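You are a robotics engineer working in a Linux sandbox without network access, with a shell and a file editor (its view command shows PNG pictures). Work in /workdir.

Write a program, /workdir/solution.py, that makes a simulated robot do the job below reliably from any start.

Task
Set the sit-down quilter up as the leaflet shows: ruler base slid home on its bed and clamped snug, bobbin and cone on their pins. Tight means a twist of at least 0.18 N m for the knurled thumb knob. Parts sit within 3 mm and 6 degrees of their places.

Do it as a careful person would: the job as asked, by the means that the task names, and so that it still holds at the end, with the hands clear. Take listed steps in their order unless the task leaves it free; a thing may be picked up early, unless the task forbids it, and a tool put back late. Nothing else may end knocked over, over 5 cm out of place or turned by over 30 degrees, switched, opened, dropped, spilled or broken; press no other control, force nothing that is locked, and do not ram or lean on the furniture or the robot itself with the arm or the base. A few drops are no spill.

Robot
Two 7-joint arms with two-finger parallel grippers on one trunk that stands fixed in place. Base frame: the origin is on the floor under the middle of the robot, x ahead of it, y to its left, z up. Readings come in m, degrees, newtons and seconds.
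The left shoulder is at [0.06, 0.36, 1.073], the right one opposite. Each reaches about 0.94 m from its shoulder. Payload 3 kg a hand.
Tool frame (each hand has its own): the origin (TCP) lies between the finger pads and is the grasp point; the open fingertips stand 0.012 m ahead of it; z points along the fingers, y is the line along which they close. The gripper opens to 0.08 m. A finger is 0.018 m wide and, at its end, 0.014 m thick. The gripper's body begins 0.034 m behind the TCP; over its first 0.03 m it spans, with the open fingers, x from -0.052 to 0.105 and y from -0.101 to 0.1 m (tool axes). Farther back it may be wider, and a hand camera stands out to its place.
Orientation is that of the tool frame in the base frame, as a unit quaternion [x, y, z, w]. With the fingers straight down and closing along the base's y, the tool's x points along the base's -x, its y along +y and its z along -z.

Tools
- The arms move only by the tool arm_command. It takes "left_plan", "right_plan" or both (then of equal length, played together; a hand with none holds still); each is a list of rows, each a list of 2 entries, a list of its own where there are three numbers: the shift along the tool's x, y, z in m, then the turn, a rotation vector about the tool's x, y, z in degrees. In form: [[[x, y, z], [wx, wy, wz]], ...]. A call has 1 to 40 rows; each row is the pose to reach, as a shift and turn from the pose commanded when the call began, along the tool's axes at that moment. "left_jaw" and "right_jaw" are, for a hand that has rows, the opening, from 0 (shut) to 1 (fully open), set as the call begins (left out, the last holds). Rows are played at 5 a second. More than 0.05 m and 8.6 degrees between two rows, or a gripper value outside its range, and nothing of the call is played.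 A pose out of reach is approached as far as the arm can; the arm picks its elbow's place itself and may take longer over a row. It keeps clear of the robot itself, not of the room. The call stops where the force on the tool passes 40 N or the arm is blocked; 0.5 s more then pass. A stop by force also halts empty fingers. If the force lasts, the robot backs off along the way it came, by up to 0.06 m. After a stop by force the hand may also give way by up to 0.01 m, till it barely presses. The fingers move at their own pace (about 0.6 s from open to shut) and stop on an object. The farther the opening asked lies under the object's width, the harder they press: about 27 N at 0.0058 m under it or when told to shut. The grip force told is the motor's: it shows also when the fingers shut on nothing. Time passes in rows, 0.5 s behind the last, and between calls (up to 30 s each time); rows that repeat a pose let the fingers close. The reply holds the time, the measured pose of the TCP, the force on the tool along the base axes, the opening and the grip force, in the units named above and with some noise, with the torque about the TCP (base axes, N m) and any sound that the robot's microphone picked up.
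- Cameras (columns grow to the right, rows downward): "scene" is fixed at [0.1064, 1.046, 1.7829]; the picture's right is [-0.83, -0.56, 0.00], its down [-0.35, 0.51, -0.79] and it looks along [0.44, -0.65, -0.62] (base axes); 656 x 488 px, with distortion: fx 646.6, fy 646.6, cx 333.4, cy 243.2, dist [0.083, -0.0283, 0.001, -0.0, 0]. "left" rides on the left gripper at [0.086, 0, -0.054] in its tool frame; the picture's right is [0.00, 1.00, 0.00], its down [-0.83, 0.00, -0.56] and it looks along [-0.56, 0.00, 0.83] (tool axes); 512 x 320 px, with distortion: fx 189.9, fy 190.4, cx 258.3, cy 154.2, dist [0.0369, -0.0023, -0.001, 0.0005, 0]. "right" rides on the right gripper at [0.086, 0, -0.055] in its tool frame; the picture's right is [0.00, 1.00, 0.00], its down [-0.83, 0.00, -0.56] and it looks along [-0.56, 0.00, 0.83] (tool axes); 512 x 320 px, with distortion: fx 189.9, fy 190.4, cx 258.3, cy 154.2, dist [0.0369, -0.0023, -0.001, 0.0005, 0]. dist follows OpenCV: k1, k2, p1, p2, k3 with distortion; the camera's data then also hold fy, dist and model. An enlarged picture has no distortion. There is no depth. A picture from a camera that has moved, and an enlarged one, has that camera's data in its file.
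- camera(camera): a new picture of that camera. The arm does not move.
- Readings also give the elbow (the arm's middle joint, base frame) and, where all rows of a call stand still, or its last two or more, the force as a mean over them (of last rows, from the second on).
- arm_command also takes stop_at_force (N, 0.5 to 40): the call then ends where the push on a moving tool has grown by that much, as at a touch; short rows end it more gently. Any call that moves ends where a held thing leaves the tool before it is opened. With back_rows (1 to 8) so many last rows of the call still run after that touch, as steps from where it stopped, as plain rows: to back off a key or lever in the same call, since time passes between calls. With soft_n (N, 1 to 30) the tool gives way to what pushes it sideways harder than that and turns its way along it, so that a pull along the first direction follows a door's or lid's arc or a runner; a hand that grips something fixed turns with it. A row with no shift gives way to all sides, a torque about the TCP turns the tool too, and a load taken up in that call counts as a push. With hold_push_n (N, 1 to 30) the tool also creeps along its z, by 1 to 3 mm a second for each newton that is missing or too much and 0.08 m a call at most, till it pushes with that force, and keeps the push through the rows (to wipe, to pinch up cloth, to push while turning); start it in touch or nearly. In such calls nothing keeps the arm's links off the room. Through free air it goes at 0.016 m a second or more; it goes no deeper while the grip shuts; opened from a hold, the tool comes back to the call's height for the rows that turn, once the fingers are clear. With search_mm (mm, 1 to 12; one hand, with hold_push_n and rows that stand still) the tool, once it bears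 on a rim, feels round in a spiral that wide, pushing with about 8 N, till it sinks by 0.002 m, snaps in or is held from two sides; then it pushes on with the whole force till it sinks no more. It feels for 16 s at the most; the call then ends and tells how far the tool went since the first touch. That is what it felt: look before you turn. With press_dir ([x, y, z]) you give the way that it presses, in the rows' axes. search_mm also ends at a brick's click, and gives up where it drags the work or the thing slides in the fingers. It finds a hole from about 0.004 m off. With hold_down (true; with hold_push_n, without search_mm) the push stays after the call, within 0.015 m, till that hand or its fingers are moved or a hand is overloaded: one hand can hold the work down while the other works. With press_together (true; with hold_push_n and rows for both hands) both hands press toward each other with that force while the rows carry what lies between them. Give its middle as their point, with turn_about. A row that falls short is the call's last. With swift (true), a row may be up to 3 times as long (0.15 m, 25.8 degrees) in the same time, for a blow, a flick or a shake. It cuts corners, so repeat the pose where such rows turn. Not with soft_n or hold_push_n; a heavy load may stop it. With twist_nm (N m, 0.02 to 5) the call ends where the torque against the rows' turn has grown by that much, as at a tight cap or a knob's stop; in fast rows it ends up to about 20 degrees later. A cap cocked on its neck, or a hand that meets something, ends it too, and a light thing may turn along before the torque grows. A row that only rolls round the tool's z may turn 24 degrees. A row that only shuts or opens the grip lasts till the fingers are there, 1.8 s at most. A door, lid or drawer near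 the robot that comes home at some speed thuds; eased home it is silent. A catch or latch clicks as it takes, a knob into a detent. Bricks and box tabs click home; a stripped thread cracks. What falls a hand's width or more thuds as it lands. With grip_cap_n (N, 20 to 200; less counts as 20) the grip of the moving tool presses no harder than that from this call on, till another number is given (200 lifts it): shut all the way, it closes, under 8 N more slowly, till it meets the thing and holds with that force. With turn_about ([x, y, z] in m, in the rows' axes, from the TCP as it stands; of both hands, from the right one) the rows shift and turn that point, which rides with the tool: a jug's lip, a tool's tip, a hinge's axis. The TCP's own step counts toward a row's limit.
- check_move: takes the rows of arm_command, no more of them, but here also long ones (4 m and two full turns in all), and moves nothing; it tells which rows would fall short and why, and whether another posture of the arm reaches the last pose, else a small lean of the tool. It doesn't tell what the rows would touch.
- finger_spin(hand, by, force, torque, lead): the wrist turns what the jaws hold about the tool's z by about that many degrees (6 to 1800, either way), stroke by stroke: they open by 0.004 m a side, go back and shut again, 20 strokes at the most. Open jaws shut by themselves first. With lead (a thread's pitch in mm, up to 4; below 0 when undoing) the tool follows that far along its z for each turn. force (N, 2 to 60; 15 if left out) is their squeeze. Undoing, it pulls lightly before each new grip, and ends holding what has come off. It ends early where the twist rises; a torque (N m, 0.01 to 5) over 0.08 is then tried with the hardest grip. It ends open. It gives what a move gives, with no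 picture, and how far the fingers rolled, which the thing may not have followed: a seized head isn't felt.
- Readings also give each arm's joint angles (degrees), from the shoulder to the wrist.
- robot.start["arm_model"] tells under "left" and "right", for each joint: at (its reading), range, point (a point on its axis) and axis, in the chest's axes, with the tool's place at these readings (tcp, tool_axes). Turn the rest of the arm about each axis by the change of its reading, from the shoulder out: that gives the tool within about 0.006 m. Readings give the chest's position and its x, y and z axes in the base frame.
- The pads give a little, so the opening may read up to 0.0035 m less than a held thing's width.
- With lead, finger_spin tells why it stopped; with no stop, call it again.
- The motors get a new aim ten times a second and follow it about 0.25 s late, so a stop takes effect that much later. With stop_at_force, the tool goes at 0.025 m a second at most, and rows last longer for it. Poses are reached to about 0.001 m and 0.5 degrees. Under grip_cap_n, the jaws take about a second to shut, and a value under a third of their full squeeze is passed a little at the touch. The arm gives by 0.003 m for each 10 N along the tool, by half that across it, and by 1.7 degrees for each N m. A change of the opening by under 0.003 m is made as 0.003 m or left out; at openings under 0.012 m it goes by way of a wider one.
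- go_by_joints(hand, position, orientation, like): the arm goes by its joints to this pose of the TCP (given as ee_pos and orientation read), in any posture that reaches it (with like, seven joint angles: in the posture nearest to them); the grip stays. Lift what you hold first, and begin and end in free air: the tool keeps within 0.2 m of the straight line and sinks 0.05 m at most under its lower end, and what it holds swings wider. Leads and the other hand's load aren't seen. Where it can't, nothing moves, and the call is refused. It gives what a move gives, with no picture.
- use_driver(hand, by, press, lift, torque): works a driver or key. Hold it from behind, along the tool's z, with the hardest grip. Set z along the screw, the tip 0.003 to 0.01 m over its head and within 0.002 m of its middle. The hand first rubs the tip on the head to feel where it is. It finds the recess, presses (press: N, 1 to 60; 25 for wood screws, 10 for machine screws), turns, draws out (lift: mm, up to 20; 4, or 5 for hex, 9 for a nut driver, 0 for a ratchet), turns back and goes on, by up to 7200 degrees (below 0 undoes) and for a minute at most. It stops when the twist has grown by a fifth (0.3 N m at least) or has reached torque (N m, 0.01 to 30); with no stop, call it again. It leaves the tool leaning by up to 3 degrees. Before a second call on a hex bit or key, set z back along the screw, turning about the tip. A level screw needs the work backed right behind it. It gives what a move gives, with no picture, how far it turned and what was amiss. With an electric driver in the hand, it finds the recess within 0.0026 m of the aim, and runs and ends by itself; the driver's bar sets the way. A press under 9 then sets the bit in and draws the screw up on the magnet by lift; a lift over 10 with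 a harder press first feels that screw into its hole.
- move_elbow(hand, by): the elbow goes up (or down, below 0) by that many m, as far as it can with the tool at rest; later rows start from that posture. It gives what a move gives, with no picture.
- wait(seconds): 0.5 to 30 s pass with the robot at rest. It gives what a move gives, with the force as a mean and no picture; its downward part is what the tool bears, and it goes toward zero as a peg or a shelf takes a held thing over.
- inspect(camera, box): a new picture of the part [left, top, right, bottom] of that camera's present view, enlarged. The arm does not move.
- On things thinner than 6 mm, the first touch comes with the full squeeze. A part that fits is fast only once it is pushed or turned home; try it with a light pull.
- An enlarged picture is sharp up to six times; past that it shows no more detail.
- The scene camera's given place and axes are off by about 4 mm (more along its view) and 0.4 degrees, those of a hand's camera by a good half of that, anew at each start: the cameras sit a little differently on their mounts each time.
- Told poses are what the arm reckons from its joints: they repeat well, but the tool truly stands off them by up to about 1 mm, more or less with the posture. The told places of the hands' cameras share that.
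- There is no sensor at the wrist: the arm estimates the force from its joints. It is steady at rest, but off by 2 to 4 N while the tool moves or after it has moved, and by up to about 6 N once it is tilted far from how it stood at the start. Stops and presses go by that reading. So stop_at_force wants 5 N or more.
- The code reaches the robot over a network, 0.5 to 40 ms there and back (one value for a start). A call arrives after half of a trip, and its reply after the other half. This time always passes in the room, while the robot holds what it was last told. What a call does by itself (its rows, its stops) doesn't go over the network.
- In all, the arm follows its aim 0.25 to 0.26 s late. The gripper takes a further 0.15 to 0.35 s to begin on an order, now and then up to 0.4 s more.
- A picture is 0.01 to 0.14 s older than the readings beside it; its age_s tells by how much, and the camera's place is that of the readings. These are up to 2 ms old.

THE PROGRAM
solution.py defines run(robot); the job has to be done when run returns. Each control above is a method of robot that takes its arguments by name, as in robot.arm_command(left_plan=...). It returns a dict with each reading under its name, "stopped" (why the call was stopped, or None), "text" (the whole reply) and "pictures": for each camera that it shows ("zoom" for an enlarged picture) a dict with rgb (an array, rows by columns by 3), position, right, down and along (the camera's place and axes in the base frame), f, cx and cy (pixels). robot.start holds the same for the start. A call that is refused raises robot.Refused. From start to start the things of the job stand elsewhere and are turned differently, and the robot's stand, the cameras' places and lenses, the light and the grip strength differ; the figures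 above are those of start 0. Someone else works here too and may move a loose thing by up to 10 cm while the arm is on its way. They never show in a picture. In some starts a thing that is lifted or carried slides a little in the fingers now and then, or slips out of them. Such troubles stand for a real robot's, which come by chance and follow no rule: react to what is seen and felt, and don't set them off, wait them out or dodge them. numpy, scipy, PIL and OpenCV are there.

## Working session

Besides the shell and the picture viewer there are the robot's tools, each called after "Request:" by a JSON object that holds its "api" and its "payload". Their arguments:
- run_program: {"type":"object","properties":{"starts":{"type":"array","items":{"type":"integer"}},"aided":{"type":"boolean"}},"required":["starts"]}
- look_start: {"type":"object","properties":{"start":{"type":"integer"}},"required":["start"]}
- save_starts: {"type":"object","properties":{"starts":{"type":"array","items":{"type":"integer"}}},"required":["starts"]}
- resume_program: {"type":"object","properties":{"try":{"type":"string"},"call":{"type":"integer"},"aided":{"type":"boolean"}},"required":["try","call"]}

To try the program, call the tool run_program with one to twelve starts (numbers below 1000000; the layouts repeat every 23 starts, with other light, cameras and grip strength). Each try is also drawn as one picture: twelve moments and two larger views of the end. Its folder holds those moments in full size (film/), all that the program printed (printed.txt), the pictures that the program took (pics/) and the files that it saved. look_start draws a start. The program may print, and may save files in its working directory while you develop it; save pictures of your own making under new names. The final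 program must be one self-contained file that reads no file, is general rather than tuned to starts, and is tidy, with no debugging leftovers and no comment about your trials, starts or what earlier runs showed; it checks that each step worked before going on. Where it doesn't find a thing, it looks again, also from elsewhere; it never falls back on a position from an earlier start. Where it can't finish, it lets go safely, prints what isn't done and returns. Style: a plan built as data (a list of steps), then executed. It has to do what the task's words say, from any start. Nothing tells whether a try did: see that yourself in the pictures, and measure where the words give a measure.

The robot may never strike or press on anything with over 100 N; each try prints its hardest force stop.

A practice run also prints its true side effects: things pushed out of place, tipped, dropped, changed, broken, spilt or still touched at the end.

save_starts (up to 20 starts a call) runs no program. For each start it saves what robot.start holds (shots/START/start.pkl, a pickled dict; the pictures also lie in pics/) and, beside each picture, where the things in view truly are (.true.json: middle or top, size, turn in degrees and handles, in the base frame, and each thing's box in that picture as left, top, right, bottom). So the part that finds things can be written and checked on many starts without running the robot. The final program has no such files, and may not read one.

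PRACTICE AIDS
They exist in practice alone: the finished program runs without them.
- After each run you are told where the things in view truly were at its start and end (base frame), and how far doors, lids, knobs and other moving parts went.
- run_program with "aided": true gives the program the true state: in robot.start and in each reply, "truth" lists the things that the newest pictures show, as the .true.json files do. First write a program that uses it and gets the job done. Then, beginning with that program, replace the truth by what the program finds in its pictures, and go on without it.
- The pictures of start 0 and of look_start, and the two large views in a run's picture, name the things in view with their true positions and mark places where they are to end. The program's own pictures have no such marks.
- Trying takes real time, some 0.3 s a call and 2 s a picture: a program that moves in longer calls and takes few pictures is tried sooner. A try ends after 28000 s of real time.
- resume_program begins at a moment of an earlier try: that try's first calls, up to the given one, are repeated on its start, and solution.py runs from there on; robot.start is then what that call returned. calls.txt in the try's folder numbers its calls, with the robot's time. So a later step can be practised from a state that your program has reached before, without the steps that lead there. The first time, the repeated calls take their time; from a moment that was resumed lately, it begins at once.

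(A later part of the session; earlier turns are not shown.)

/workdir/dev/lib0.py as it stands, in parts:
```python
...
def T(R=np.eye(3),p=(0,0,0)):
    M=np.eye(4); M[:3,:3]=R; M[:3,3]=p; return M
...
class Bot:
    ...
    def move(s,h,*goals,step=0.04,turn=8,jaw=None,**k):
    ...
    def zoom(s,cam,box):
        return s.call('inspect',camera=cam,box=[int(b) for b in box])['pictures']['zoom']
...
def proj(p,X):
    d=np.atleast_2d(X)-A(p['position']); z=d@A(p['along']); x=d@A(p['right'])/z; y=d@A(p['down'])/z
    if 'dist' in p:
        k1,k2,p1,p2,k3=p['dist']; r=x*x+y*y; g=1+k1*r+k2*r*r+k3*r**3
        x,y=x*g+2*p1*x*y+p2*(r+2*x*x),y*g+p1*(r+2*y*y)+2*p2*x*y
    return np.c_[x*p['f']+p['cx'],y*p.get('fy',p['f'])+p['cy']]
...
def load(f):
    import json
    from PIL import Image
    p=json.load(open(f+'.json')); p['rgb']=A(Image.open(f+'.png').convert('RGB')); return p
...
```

View /workdir/pics/c.png

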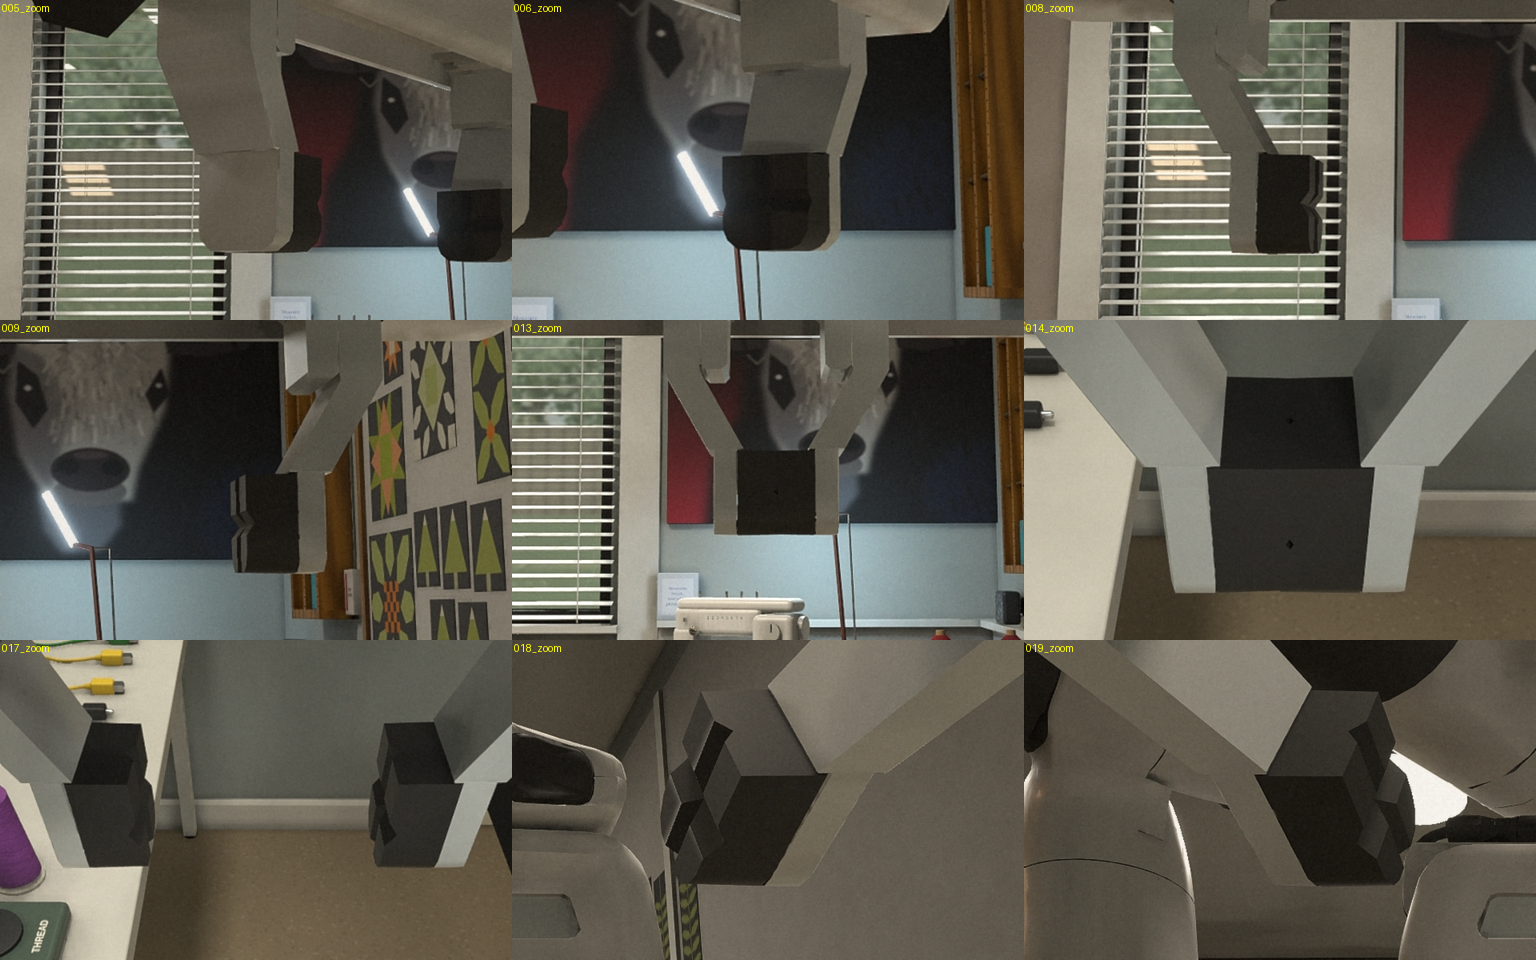

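```bash
cd /workdir/dev; cat > a_geom.py <<'E'
"""Set up the sit-down quilter: ruler base, clamp jaw, washer, knob, bobbin, cone."""
import itertools

import cv2
import numpy as np
from scipy import ndimage
from scipy.spatial.transform import Rotation

# ---------------------------------------------------------------- geometry

X, Y, Z = np.eye(3)
inv = np.linalg.inv
norm = np.linalg.norm


def vec(*values):
    return np.array(values, float)


def unit(v):
    v = np.asarray(v, float)
    return v / norm(v, axis=-1, keepdims=True)


def frame(rotation=np.eye(3), origin=(0, 0, 0)):
    pose = np.eye(4)
    pose[:3, :3], pose[:3, 3] = rotation, origin
    return pose


def shift(x=0.0, y=0.0, z=0.0):
    return frame(origin=(x, y, z))


def turn(axis, degrees):
    return frame(Rotation.from_rotvec(np.asarray(axis, float) * degrees, degrees=True).as_matrix())


def on_plane(x, y, z, yaw=0.0):
    return shift(x, y, z) @ turn(Z, yaw)


def aimed(origin, z_axis, x_hint):
    """The frame at origin with the given z axis and its x axis toward x_hint."""
    z_axis = unit(z_axis)
    x_axis = unit(x_hint - z_axis * (z_axis @ x_hint))
    return frame(np.c_[x_axis, np.cross(z_axis, x_axis), z_axis], origin)


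def moved(pose, by):
    """The pose shifted along the base axes."""
    return frame(pose[:3, :3], pose[:3, 3] + by)


def apply(pose, points):
    return np.asarray(points, float) @ pose[:3, :3].T + pose[:3, 3]


def yaw_of(pose):
    return np.degrees(np.arctan2(pose[1, 0], pose[0, 0]))


def wrap(degrees):
    return (degrees + 180.0) % 360.0 - 180.0


def angle_between(a, b):
    return np.degrees(np.arccos(np.clip(unit(a) @ unit(b), -1, 1)))


def rotation_to(a, b):
    """Rotation vector (degrees, in a's axes) that takes pose a to pose b."""
    return Rotation.from_matrix(a[:3, :3].T @ b[:3, :3]).as_rotvec(degrees=True)


def apart(a, b):
    return norm(a[:3, 3] - b[:3, 3]), norm(rotation_to(a, b))


def between(a, b, step, degrees):
    """Poses on the straight way from a to b, without a."""
    way, spin = b[:3, 3] - a[:3, 3], rotation_to(a, b)
    count = int(max(1, np.ceil(norm(way) / step), np.ceil(norm(spin) / degrees)))
    return [moved(a @ turn(spin, i / count), way * i / count) for i in range(1, count + 1)]
E
cat > b_kin.py <<'E'


# ---------------------------------------------------------------- arm model

UPPER_ARM, ELBOW_OFFSET, FOREARM, WRIST_OFFSET, WRIST_TO_TCP = 0.316, 0.0825, 0.384, 0.088, 0.207
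LINKS = [(0, 0, 0), (0, 0, -90), (0, UPPER_ARM, 90), (ELBOW_OFFSET, 0, 90),
         (-ELBOW_OFFSET, FOREARM, -90), (0, 0, 90), (WRIST_OFFSET, WRIST_TO_TCP, 90)]
LINK_FRAMES = [turn(X, twist) @ shift(a, 0, d) for a, d, twist in LINKS]
JOINT_SIGN = vec(1, 1, 1, -1, 1, -1, 1)
JOINT_ZERO = vec(0, 0, 0, 0, 0, 180, 180)
# Balls that cover the links: link, centre in its frame, radius.
ARM_BALLS = np.array(
    [(1, 0, -0.12, 0, 0.062), (1, 0, -0.18, 0, 0.06), (2, 0, 0, -0.08, 0.06),
     (2, 0.08, -0.05, 0, 0.06), (3, 0, 0, -0.055, 0.06), (3, -0.08, 0.07, 0, 0.06),
     (4, 0, 0, -0.24, 0.058), (4, 0, -0.04, -0.18, 0.052), (4, 0, -0.08, -0.13, 0.036),
     (4, 0, -0.09, -0.08, 0.036), (4, 0, -0.082, 0, 0.052), (4, 0, -0.04, 0, 0.054),
     (5, 0, 0, 0.005, 0.052), (5, 0.045, 0, 0, 0.05), (5, 0.088, 0.04, 0, 0.048),
     (5, 0.088, 0, 0, 0.048), (5, 0.088, -0.035, 0, 0.046)])


def hand_balls(opening, outward):
    """Balls (centre in the tool frame, radius) that cover a hand."""
    balls = [(0, y, z, r) for y in np.linspace(-0.082, 0.082, 11)
             for z, r in ((-0.053, 0.021), (-0.069, 0.021), (-0.085, 0.021))]
    balls += [(0, 0, -0.115, 0.034), (0, 0, -0.14, 0.045), (0, outward * 0.045, -0.125, 0.03),
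              (0, outward * 0.07, -0.12, 0.022), (0, -outward * 0.06, -0.11, 0.012),
              (0, -outward * 0.09, -0.11, 0.012)]
    balls += [(-0.04, y, z, 0.0135) for y in (-0.006, 0.006) for z in (-0.052, -0.072)]
    balls += [(0.0905, 0, -0.061, 0.021), (0.065, 0, -0.075, 0.011), (0.048, 0, -0.084, 0.011),
              (0.03, 0, -0.093, 0.011)]
    for side in (-1, 1):
        y = opening / 2
        balls += [(x, side * (y + 0.007), z, 0.0068) for x in (-0.003, 0.003) for z in (0.0052, -0.003)]
        balls += [(0, side * (y + 0.012), -0.015, 0.009), (0, side * (y + 0.016), -0.028, 0.011)]
    return np.array(balls)


class Kinematics:
    """One arm. The left one is worked out as the mirror image of the right one."""

    def __init__(self, start, side):
        model = start["arm_model"][side]
        self.outward = 1 if side == "left" else -1
        self.mirror = np.diag([1.0, -self.outward, 1.0, 1.0])
        chest = frame(np.transpose(start["chest axes"]), start["chest position"])
        self.shoulder = chest @ shift(*model["point"][0])
        self.low, self.high = np.array(model["range"]).T

    def frames(self, joints):
        """Link frames (n, 7, 4, 4), unmirrored and from the shoulder, for joint readings (n, 7)."""
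        angles = np.radians(np.atleast_2d(joints) * JOINT_SIGN + JOINT_ZERO)
        spin = np.tile(np.eye(4), angles.shape + (1, 1))
        spin[..., 0, 0] = spin[..., 1, 1] = np.cos(angles)
        spin[..., 1, 0] = np.sin(angles)
        spin[..., 0, 1] = -spin[..., 1, 0]
        chain = itertools.accumulate((LINK_FRAMES[i] @ spin[:, i] for i in range(7)), np.matmul)
        return np.stack(list(chain), 1)

    def tool(self, joints):
        return self.shoulder @ self.mirror @ self.frames(joints)[:, 6] @ self.mirror

    def local(self, pose):
        return self.mirror @ inv(self.shoulder) @ pose @ self.mirror

    def balls(self, joints):
        """Centres (n, k, 3) of the arm's balls in the base frame."""
        links = (self.shoulder @ self.mirror @ self.frames(joints))[:, ARM_BALLS[:, 0].astype(int)]
        return np.einsum("nkij,kj->nki", links[..., :3, :3], ARM_BALLS[:, 1:4]) + links[..., :3, 3]

    def margin(self, joints):
        """Degrees left to the nearest joint limit or to the stretched elbow."""
        joints = np.atleast_2d(joints)
        return np.minimum(np.minimum(joints - self.low, self.high - joints).min(1), joints[:, 3] - 27)

    def solutions(self, pose, step=6.0):
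        """All postures that reach the pose, for a sweep of the last joint."""
        goal = self.local(pose)
        last = np.arange(self.low[6] + step / 2, self.high[6], step)
        angle = np.radians(last + JOINT_ZERO[6])[:, None]
        x6 = np.cos(angle) * goal[:3, 0] - np.sin(angle) * goal[:3, 1]
        z6 = np.cross(x6, -goal[:3, 2])
        wrist = goal[:3, 3] - WRIST_TO_TCP * goal[:3, 2] - WRIST_OFFSET * x6
        reach, line = norm(wrist, axis=1), unit(wrist)
        upper, lower = np.hypot(UPPER_ARM, ELBOW_OFFSET), np.hypot(FOREARM, ELBOW_OFFSET)
        flat = line - z6 * np.sum(line * z6, 1)[:, None]
        found = []
        with np.errstate(invalid="ignore"):
            at_elbow = np.arccos((upper ** 2 + lower ** 2 - reach ** 2) / (2 * upper * lower))
            bend = np.pi - at_elbow + np.arctan(ELBOW_OFFSET / UPPER_ARM) + np.arctan(ELBOW_OFFSET / FOREARM)
            lean = (np.arccos((lower ** 2 + reach ** 2 - upper ** 2) / (2 * lower * reach))
                    + np.arctan(ELBOW_OFFSET / FOREARM))
            swing = np.arccos(np.cos(lean) / norm(flat, axis=1))[:, None]
            for way, back in itertools.product((1, -1), (1, -1)):
                z5 = np.cos(swing) * unit(flat) + way * np.sin(swing) * np.cross(z6, unit(flat))
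                y3 = unit(np.cross(line, z5))
                z3 = np.cos(bend)[:, None] * z5 - np.sin(bend)[:, None] * np.cross(y3, z5)
                q1 = np.arctan2(back * z3[:, 1], back * z3[:, 0])
                y1 = np.c_[-np.sin(q1), np.cos(q1), 0 * q1]
                raw = np.c_[q1, back * np.arccos(z3[:, 2]), signed(y1, y3, z3), -bend,
                            signed(y3, -z6, z5), signed(np.cross(z5, z6), x6, z6), angle]
                joints = (np.degrees(raw) - JOINT_ZERO) * JOINT_SIGN
                found.append((joints - self.low) % 360 + self.low)
            found = np.vstack(found)
            return found[self.margin(found) > 0]

    def follow(self, joints, poses):
        """Postures (n, steps, 7) that n starting postures pass when the tool follows the poses."""
        joints = np.array(np.atleast_2d(joints), float)
        passed = []
        for pose in poses:
            goal = self.local(pose)
            for _ in range(3):
                links = self.frames(joints)
                axes, tip = links[:, :, :3, 2], links[:, 6]
                slide = np.cross(axes, tip[:, None, :3, 3] - links[:, :, :3, 3])
                jacobian = np.concatenate([slide, 0.3 * axes], 2) * JOINT_SIGN[:, None]
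                spin = 0.5 * np.cross(tip[:, :3, :3], goal[:3, :3], axis=-2).sum(-1)
                error = np.c_[goal[:3, 3] - tip[:, :3, 3], 0.3 * spin]
                square = jacobian.transpose(0, 2, 1) @ jacobian + 1e-4 * np.eye(6)
                joints += np.degrees(jacobian @ np.linalg.solve(square, error[..., None]))[..., 0]
            passed.append(joints.copy())
        return np.stack(passed, 1)


def signed(a, b, axis):
    return np.arctan2(np.sum(np.cross(a, b) * axis, -1), np.sum(a * b, -1))
E
cat > t2.py <<'E'
exec(open('a_geom.py').read()+open('b_kin.py').read())
import pickle, lib0
np.set_printoptions(precision=4,suppress=True,linewidth=150)
from PIL import Image
ims=[]
for i in (0,2,8,10):
    s=pickle.load(open(f'../shots/{i}/start.pkl','rb'))
    p=s['pictures']['scene']; im=cv2.resize(p['rgb'],None,fx=1.5,fy=1.5)
    for h in ('left','right'):
        k=Kinematics(s,h); q=np.array(s[h+'_joint angles'])
        P=k.tool(q)[0]; print(i,h,P[:3,3]-s[h+'_ee_pos'],Rotation.from_matrix(P[:3,:3]).as_quat(),s[h+'_orientation'],s['chest position'],s['arm_model'][h]['point'][0])
        S=k.solutions(P); print(len(S),np.abs(k.tool(S)-P).max(),np.abs(S-q).max(1).min())
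        hb=hand_balls(0.08,k.outward)
        C=np.vstack([k.balls(q)[0],apply(P,hb[:,:3])]); R=np.r_[ARM_BALLS[:,4],hb[:,3]]
        for c,r in zip(C,R):
            z=(c-p['position'])@p['along']
            if z>0.1:
                u=lib0.proj(p,c)[0]*1.5; cv2.circle(im,(int(u[0]),int(u[1])),int(1.5*p['f']*r/z),(255,0,0),1)
    ims.append(im)
Image.fromarray(np.vstack([np.hstack(ims[:2]),np.hstack(ims[2:])])).save('../pics/a.png')
E
python3 t2.py
```

```text
0 left [-0.0004  0.0005  0.    ] [-0.0001  1.      0.0002 -0.0001] [0.0, 1.0, 0.0, 0.0] [-0.0002, 0.0001, 1.0731] [0.06, 0.36, 0.0]
37 9.631509999274979e-16 2.1822719301996756
0 right [-0.0002 -0.0006  0.0001] [ 0.0006  1.     -0.0001 -0.0004] [0.0, 1.0, 0.0, 0.0] [-0.0002, 0.0001, 1.0731] [0.06, -0.36, 0.0]
35 9.382685600689555e-16 7.206531735489726
2 left [0.0003 0.0011 0.0006] [-0.0011  1.     -0.0001  0.0013] [0.0, 1.0, 0.0, 0.001] [0.0002, 0.0001, 1.073] [0.06, 0.36, 0.0]
27 1.1934897514720433e-15 22.40115066710364
2 right [ 0.0002 -0.0002 -0.0002] [ 0.0001  1.     -0.0001  0.0001] [0.0, 1.0, 0.0, 0.0] [0.0002, 0.0001, 1.073] [0.06, -0.36, 0.0]
36 9.94104971951959e-16 7.741708099709683
8 left [-0.0003  0.0003 -0.0002] [-0.0006  1.     -0.0013 -0.0009] [0.0, 1.0, -0.001, -0.001] [-0.0001, -0.0001, 1.073] [0.06, 0.36, 0.0]
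33 1.3103667456659807e-15 3.741880206969501
8 right [-0.0004  0.0008 -0.0002] [-0.0007  1.     -0.0002 -0.0009] [0.0, 1.0, 0.0, 0.0] [-0.0001, -0.0001, 1.073] [0.06, -0.36, 0.0]
35 1.2222753191515334e-15 19.647526068346053
10 left [-0.0001  0.0005 -0.0003] [-0.0013  1.     -0.0006 -0.0009] [-0.001, 1.0, -0.001, 0.0] [0.0001, 0.0002, 1.0732] [0.06, 0.36, 0.0]
38 9.783840404509192e-16 5.8612958620305164
10 right [ 0.0003 -0.0004  0.0008] [0.0006 1.     0.0001 0.0001] [0.0, 1.0, 0.0, 0.0] [0.0001, 0.0002, 1.0732] [0.06, -0.36, 0.0]
29 5.8949698421295604e-15 26.300910202954334
```

View /workdir/pics/a.png

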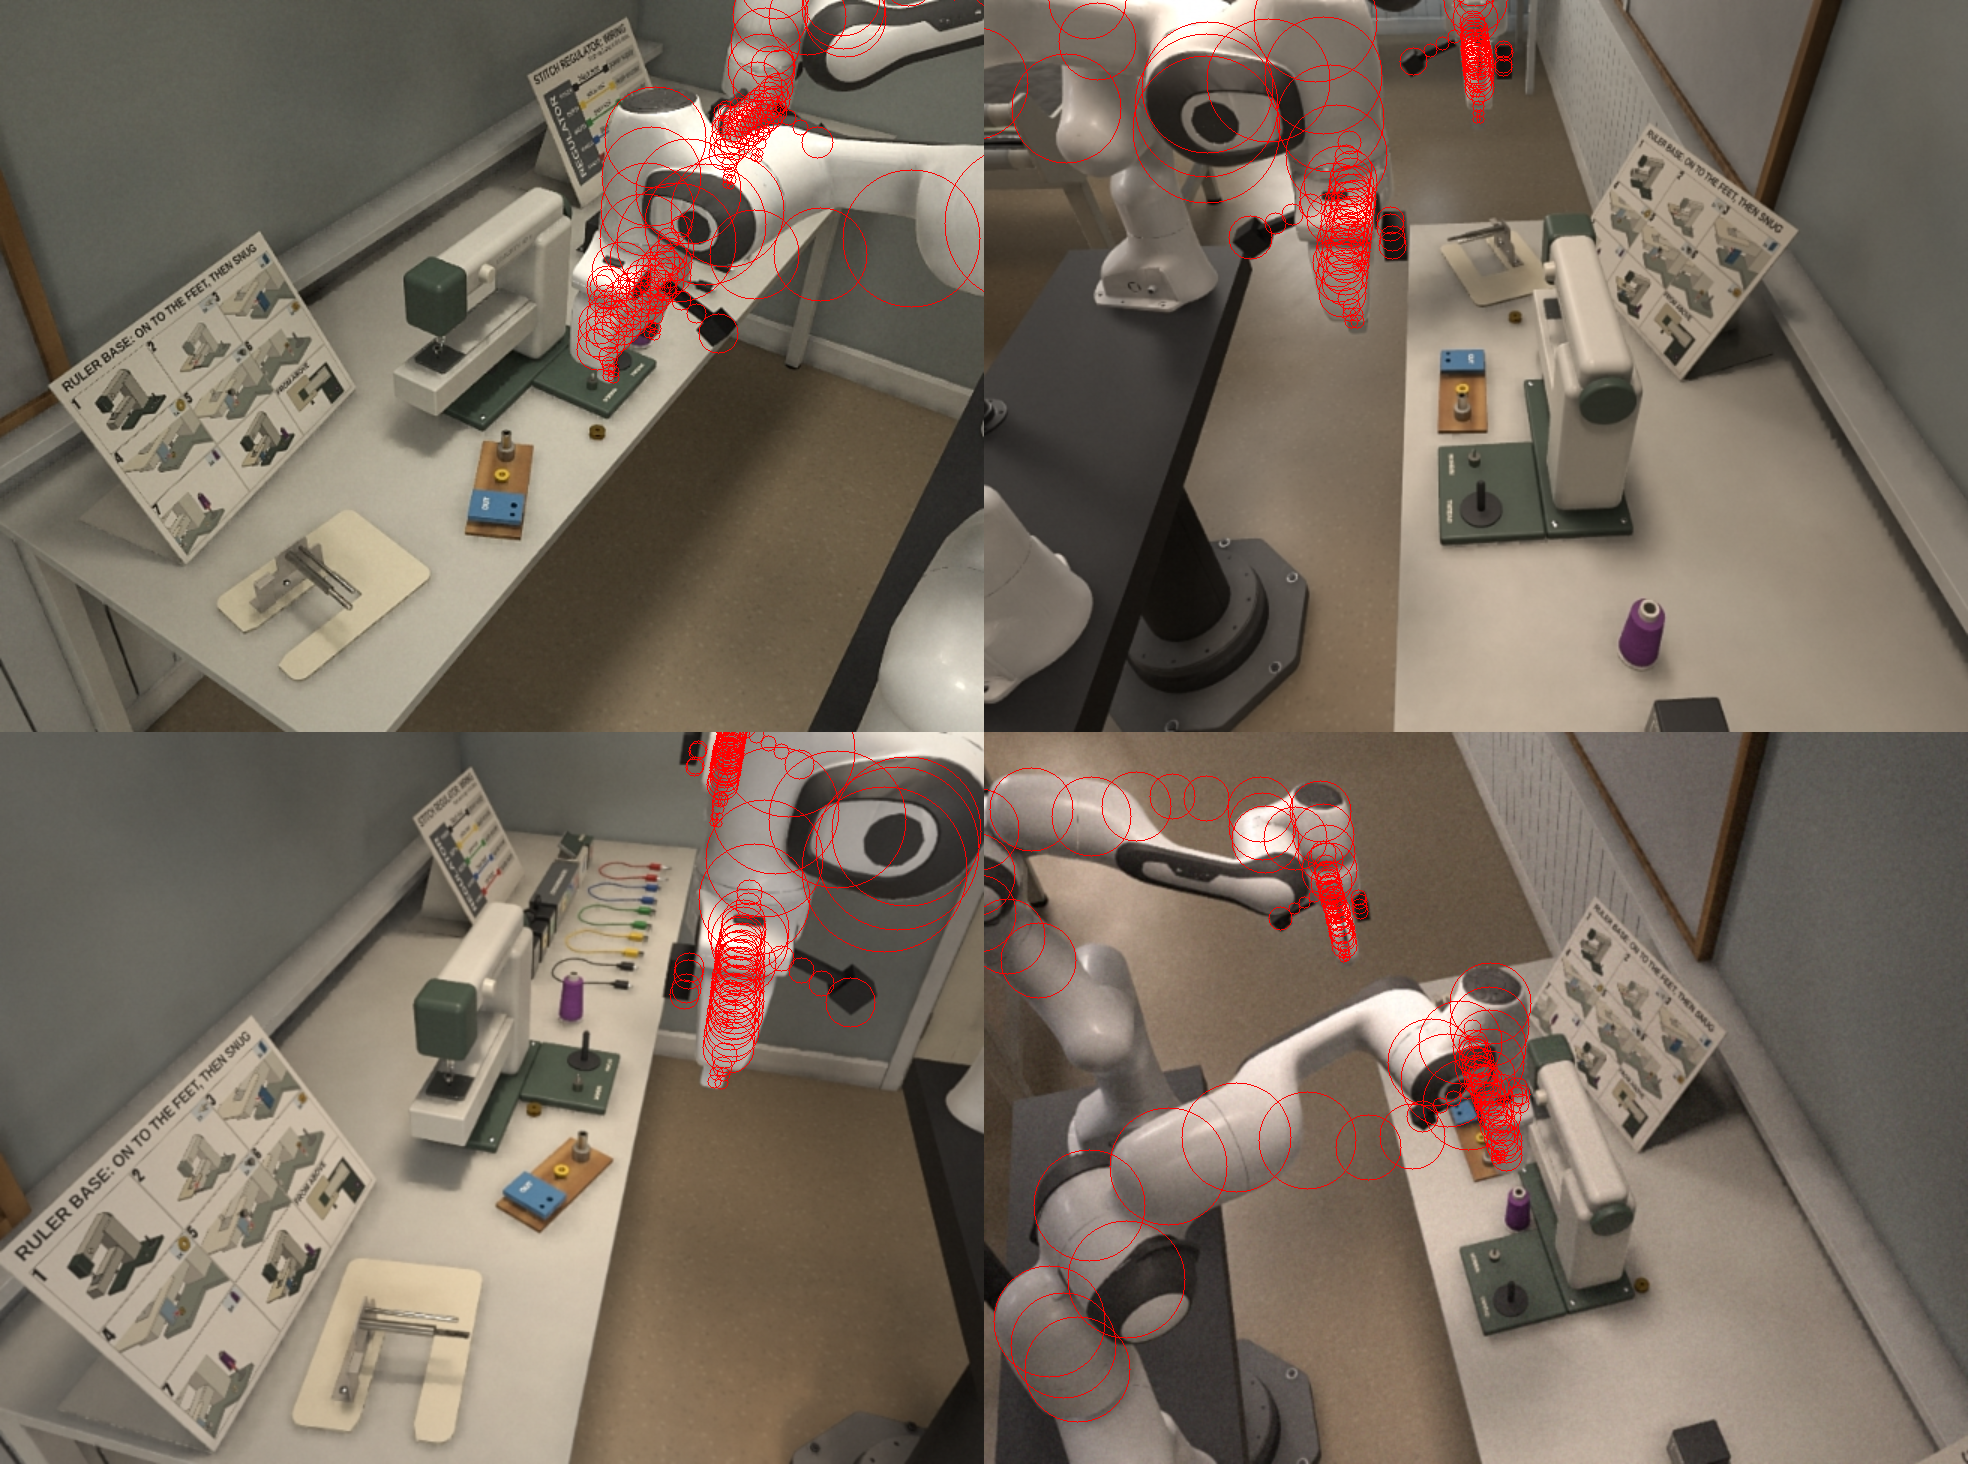

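```bash
cd /workdir/dev; python3 - <<'E'
s=open('b_kin.py').read()
s=s.replace("(2, 0.08, -0.05, 0, 0.06), (3, 0, 0, -0.055, 0.06)","(2, 0.08, 0.05, 0, 0.06), (3, 0, 0, 0.055, 0.06)")
s=s.replace("(4, 0, -0.04, -0.18, 0.052), (4, 0, -0.08, -0.13, 0.036)","(4, 0, 0.04, -0.18, 0.052), (4, 0, 0.08, -0.13, 0.036)")
s=s.replace("(4, 0, -0.09, -0.08, 0.036), (4, 0, -0.082, 0, 0.052), (4, 0, -0.04, 0, 0.054)","(4, 0, 0.09, -0.08, 0.036), (4, 0, 0.082, 0, 0.052), (4, 0, 0.04, 0, 0.054)")
open('b_kin.py','w').write(s)
E
cat > t3.py <<'E'
exec(open('a_geom.py').read())
import pickle
np.set_printoptions(precision=2,suppress=True,linewidth=150)
from PIL import Image
ims=[]
for i in range(12):
    s=pickle.load(open(f'../shots/{i}/start.pkl','rb'))
    for h in ('left','right'):
        p=s['pictures'][h]
        P=frame(Rotation.from_quat(s[h+'_orientation']).as_matrix(),s[h+'_ee_pos'])
        C=inv(P)@frame(np.c_[p['right'],p['down'],p['along']],p['position'])
        print(i,h,C[:3,3]*1000,Rotation.from_matrix(C[:3,:3]).as_euler('zyx',degrees=True),p['f'],p['fy'],p['cx'],p['cy'],p['dist'],s[h+'_ee_pos'])
        ims.append(p['rgb'])
Image.fromarray(np.vstack([np.hstack(ims[4*k:4*k+4]) for k in range(6)])).save('../pics/a.png')
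E
python3 t3.py
```

```text
0 left [ 85.   -0.2 -54.4] [ 89.94 -34.23  -0.03] 189.9 190.4 258.3 154.2 [ 0.04 -0.   -0.    0.    0.  ] [0.4601, 0.2756, 1.1455]
0 right [ 85.6   0.5 -54.6] [ 89.94 -34.22  -0.05] 189.9 190.4 258.3 154.2 [ 0.04 -0.   -0.    0.    0.  ] [0.5224, -0.156, 1.1633]
1 left [ 85.91   0.6  -54.63] [ 89.9  -34.26  -0.1 ] 189.9 190.4 258.3 154.2 [ 0.04 -0.   -0.    0.    0.  ] [0.5547, 0.1932, 1.1642]
1 right [ 86.2   -0.22 -54.6 ] [ 89.98 -34.22  -0.06] 189.9 190.4 258.3 154.2 [ 0.04 -0.   -0.    0.    0.  ] [0.6142, -0.2221, 1.1698]
2 left [ 85.29   0.4  -54.47] [ 89.93 -34.2   -0.07] 189.9 190.4 258.3 154.2 [ 0.04 -0.   -0.    0.    0.  ] [0.6536, 0.2244, 1.1446]
2 right [ 86.1   0.  -54.8] [ 89.95 -34.18   0.  ] 189.9 190.4 258.3 154.2 [ 0.04 -0.   -0.    0.    0.  ] [0.5086, -0.2514, 1.154]
3 left [ 85.4   0.4 -54.5] [ 89.91 -34.14  -0.13] 189.9 190.4 258.3 154.2 [ 0.04 -0.   -0.    0.    0.  ] [0.5612, 0.374, 1.138]
3 right [ 85.8   0.  -54.8] [ 89.88 -34.14  -0.15] 189.9 190.4 258.3 154.2 [ 0.04 -0.   -0.    0.    0.  ] [0.6526, -0.1452, 1.1883]
4 left [ 85.69   0.3  -54.67] [ 90.11 -34.12  -0.  ] 189.9 190.4 258.3 154.2 [ 0.04 -0.   -0.    0.    0.  ] [0.5311, 0.1786, 1.216]
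4 right [ 85.9   -0.07 -54.6 ] [ 90.02 -34.13  -0.03] 189.9 190.4 258.3 154.2 [ 0.04 -0.   -0.    0.    0.  ] [0.5086, -0.2177, 1.2055]
5 left [ 85.2   0.3 -54.6] [ 90.08 -34.16  -0.  ] 189.9 190.4 258.3 154.2 [ 0.04 -0.   -0.    0.    0.  ] [0.4676, 0.3572, 1.1721]
5 right [ 86.2    0.07 -54.5 ] [ 90.05 -34.19  -0.04] 189.9 190.4 258.3 154.2 [ 0.04 -0.   -0.    0.    0.  ] [0.6086, -0.0338, 1.2024]
6 left [ 85.19   0.3  -54.77] [ 89.93 -34.18  -0.04] 189.9 190.4 258.3 154.2 [ 0.04 -0.   -0.    0.    0.  ] [0.6001, 0.2619, 1.2053]
6 right [ 86.    0.  -54.5] [ 89.93 -34.24  -0.03] 189.9 190.4 258.3 154.2 [ 0.04 -0.   -0.    0.    0.  ] [0.5035, -0.2593, 1.1478]
7 left [ 85.1  -0.3 -54.4] [ 89.92 -34.29   0.02] 189.9 190.4 258.3 154.2 [ 0.04 -0.   -0.    0.    0.  ] [0.593, 0.3579, 1.1317]
7 right [ 85.9   0.4 -54.6] [ 89.92 -34.24   0.06] 189.9 190.4 258.3 154.2 [ 0.04 -0.   -0.    0.    0.  ] [0.625, -0.2143, 1.207]
8 left [ 86.31   0.29 -54.53] [ 89.92 -34.28   0.09] 189.9 190.4 258.3 154.2 [ 0.04 -0.   -0.    0.    0.  ] [0.5456, 0.2164, 1.1612]
8 right [ 85.4  -0.5 -54.8] [ 89.92 -34.2    0.11] 189.9 190.4 258.3 154.2 [ 0.04 -0.   -0.    0.    0.  ] [0.588, -0.3086, 1.2149]
9 left [ 86.    0.  -54.5] [ 90.02 -34.28   0.06] 189.9 190.4 258.3 154.2 [ 0.04 -0.   -0.    0.    0.  ] [0.6456, 0.2318, 1.2093]
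9 right [ 85.3   -0.33 -54.6 ] [ 90.05 -34.2    0.11] 189.9 190.4 258.3 154.2 [ 0.04 -0.   -0.    0.    0.  ] [0.5388, -0.2729, 1.128]
10 left [ 85.9    0.26 -54.7 ] [ 90.04 -34.26   0.  ] 189.9 190.4 258.3 154.2 [ 0.04 -0.   -0.    0.    0.  ] [0.4782, 0.3443, 1.1412]
10 right [ 85.5  -0.4 -54.8] [ 90.04 -34.24   0.03] 189.9 190.4 258.3 154.2 [ 0.04 -0.   -0.    0.    0.  ] [0.6054, -0.1562, 1.1999]
11 left [ 85.8  -0.6 -54.4] [ 89.95 -34.2   -0.04] 189.9 190.4 258.3 154.2 [ 0.04 -0.   -0.    0.    0.  ] [0.6084, 0.181, 1.1888]
11 right [ 85.09   0.22 -54.67] [ 89.89 -34.17   0.02] 189.9 190.4 258.3 154.2 [ 0.04 -0.   -0.    0.    0.  ] [0.4763, -0.2194, 1.1716]
```

View /workdir/pics/a.png

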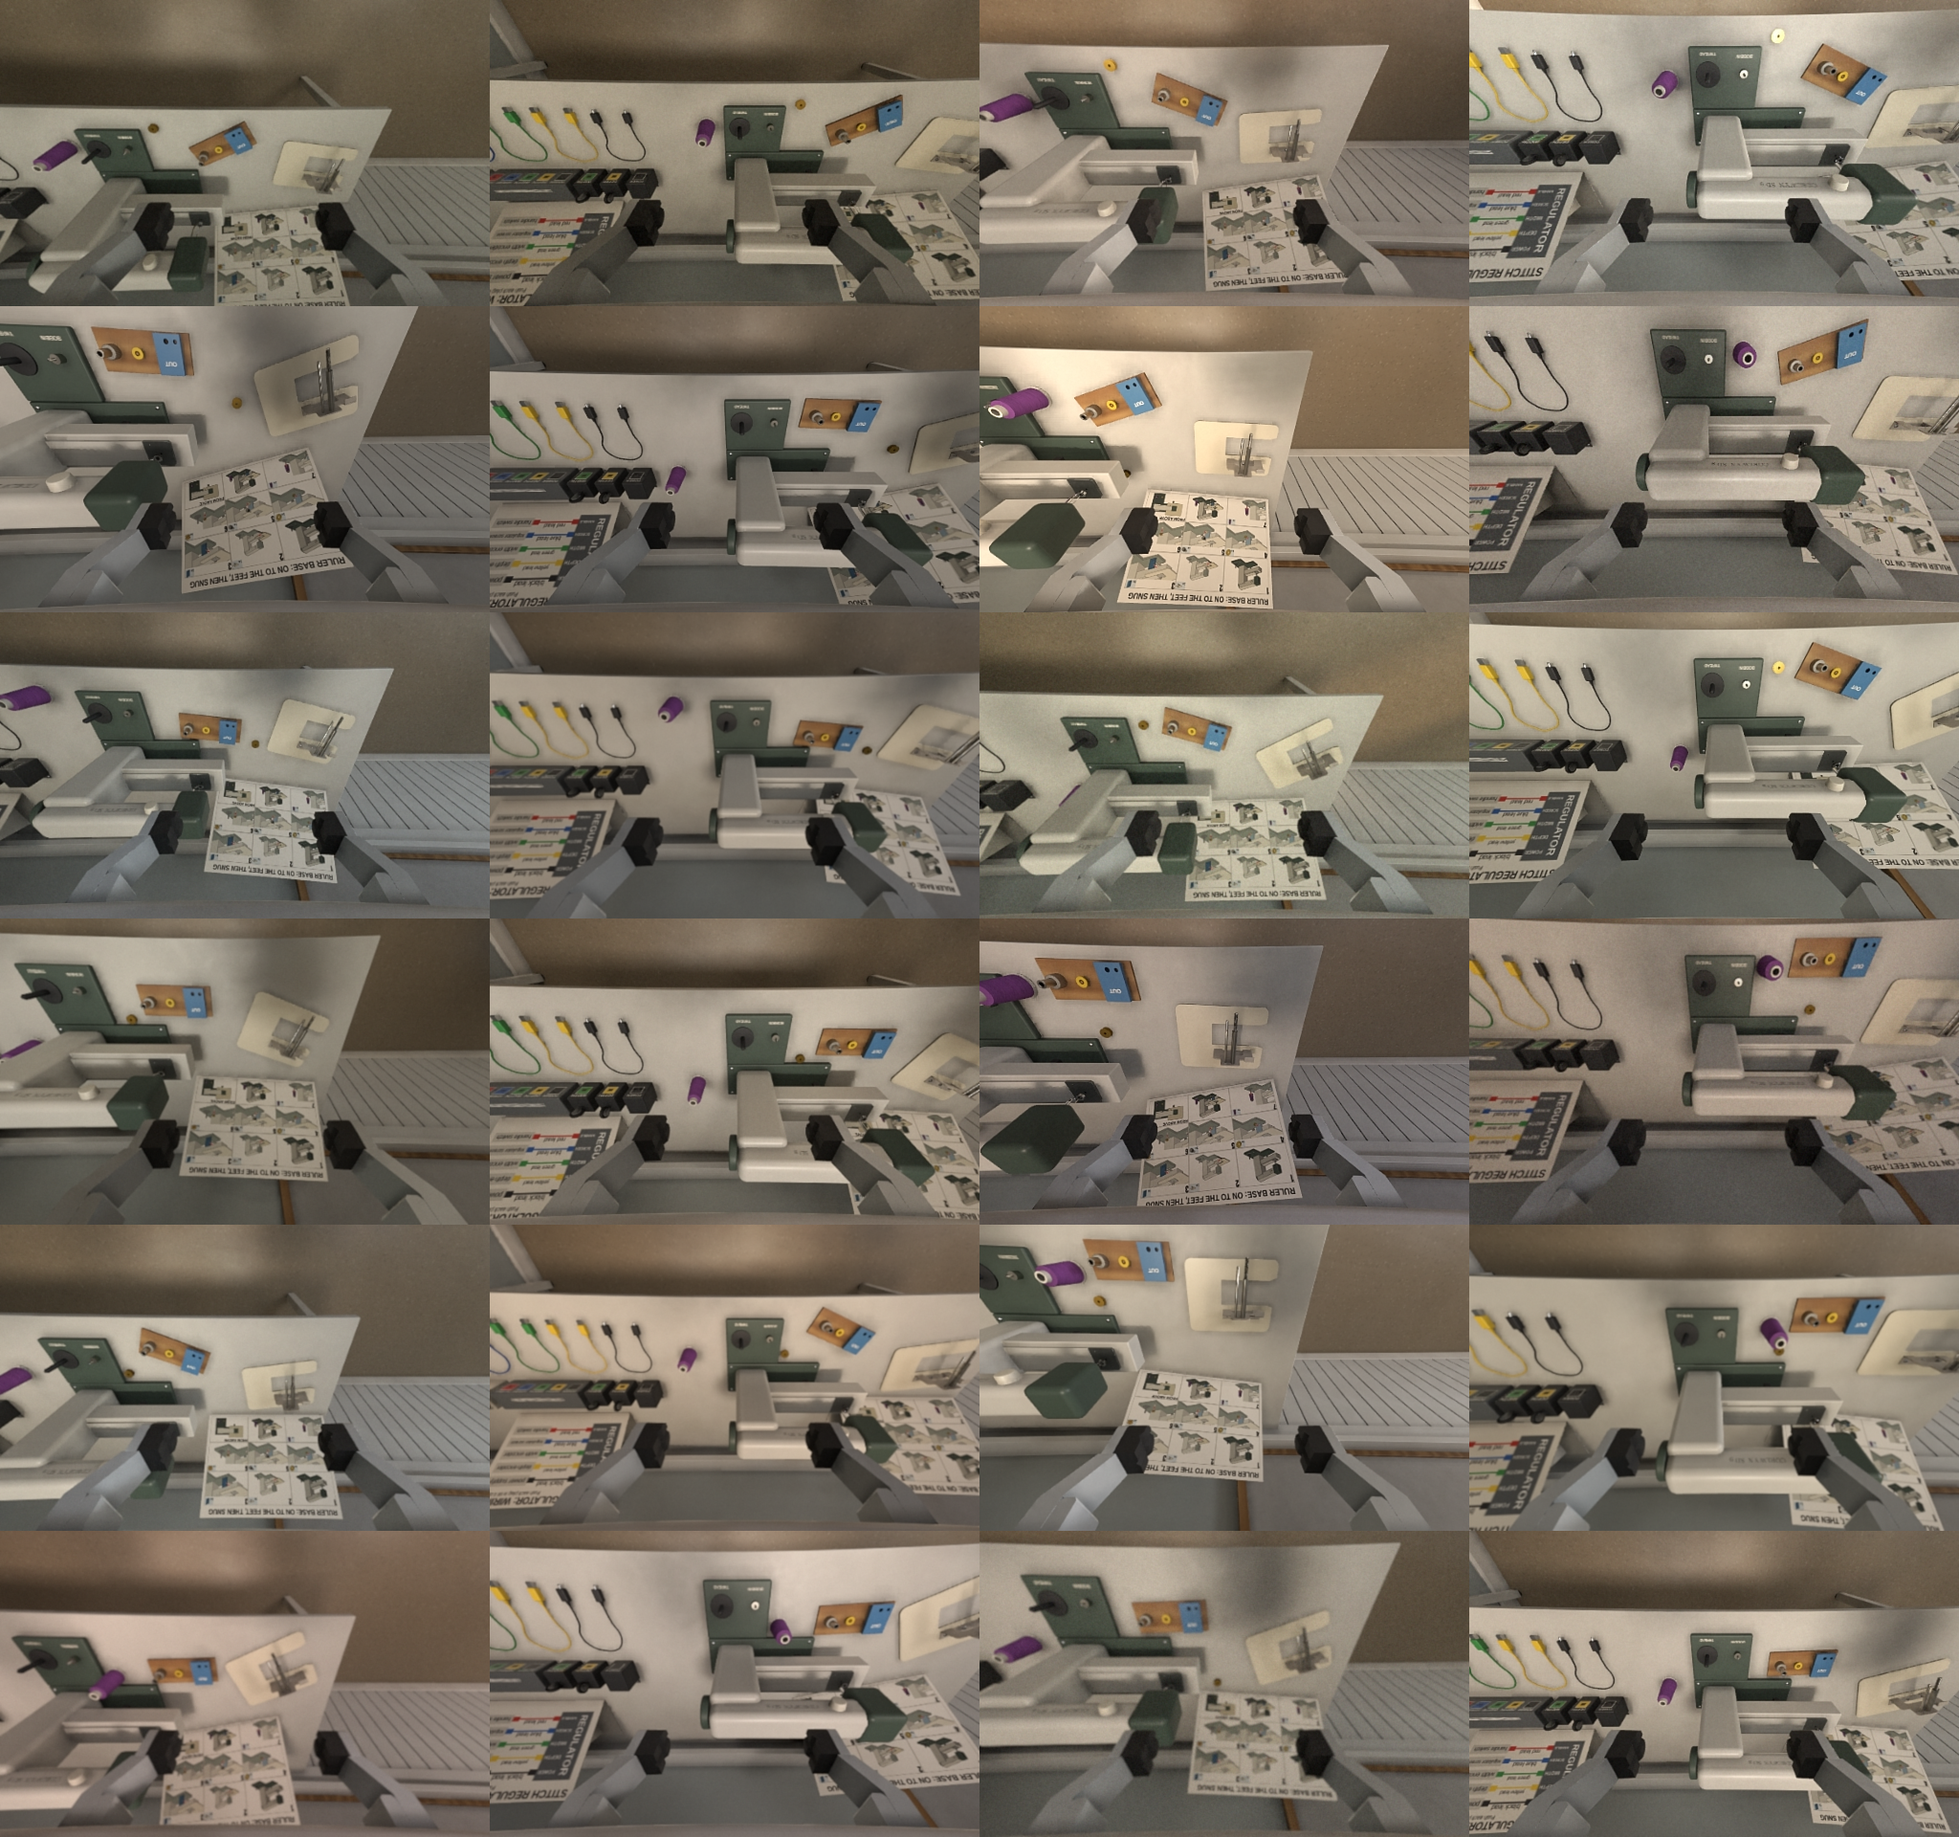

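```bash
cd /workdir/dev; cat > logrob.py <<'E'


# ---- development harness
import pickle as _pk
class _Log:
    def __init__(s,robot):
        s._r=robot; s.start=robot.start; s.Refused=robot.Refused; s._f=open('log.pkl','wb'); _pk.dump(('start',{},robot.start),s._f); s._f.flush(); s.n=0
    def __getattr__(s,name):
        fn=getattr(s._r,name)
        def call(**k):
            s.n+=1
            try: r=fn(**k)
            except s.Refused as e:
                print(f'[{s.n}] {name} REFUSED {e}'); raise
            _pk.dump((name,k,dict(r)),s._f); s._f.flush()
            if name not in('inspect','camera','check_move'):
                for h in ('left','right'):
                    if h+'_plan' in k or k.get('hand')==h or name=='wait':
                        o={a:(round(b,3) if isinstance(b,float) else b) for a,b in k.items() if not a.endswith('_plan') and a not in('position','orientation','like','hand','press_dir')}
                        print(f"[{s.n}] {name[:3]} {h[0]}{len(k.get(h+'_plan',[]))} t{r['t']:.0f} {r[h+'_ee_pos']} F{r.get(h+'_mean force',r[h+'_force'])} M{r[h+'_wrist_torque']} g{r[h+'_finger_gap']}/{r[h+'_grasp_force']} q{[round(x) for x in r[h+'_joint angles']]} {o or ''} {'STOP '+str(r['stopped']) if r['stopped'] else ''}".replace(', ',','))
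                extra=[l for l in r['text'].split('\n') if not l.startswith(('t:','left_','right_','chest'))]
                if extra: print('      ',extra)
            return r
        return call
_run=run
def run(robot):
    np.set_printoptions(precision=4,suppress=True,linewidth=160)
    _run(_Log(robot))
E
cat > e5.py <<'E'
def run(robot):
    b=Bot(robot)
    for h in ('left','right'):
        b.zoom(h,[110,198,220,267]); b.zoom(h,[296,198,406,267])
    for h,y in (('left',0.28),('right',-0.22)):
        G=T(axes([0,0,-1],[-1,0,0]),[0.62,y,1.14]); b.move(h,G); b.move(h,G)
    for h in ('left','right'):
        b.zoom(h,[0,0,511,319]); b.zoom(h,[30,20,286,180]); b.zoom(h,[230,20,486,180])
E
cat lib0.py e5.py logrob.py > ../solution.py
cat > devlib.py <<'E'
import pickle,glob,numpy as np
def readlog(d):
    if isinstance(d,int): d=sorted(glob.glob('/workdir/runs/%03d_*'%d))[0]
    out=[]
    with open(d+'/log.pkl','rb') as f:
        while True:
            try: out.append(pickle.load(f))
            except EOFError: return out
def grid(ims,cols,name='a'):
    from PIL import Image
    h=max(i.shape[0] for i in ims); w=max(i.shape[1] for i in ims)
    M=np.zeros((h*((len(ims)+cols-1)//cols),w*cols,3),np.uint8)
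    for k,i in enumerate(ims): M[h*(k//cols):h*(k//cols)+i.shape[0],w*(k%cols):w*(k%cols)+i.shape[1]]=i if i.ndim==3 else i[...,None]
    Image.fromarray(M).save('/workdir/pics/%s.png'%name)
np.set_printoptions(precision=4,suppress=True,linewidth=160)
E
```

```text
(no output)
```

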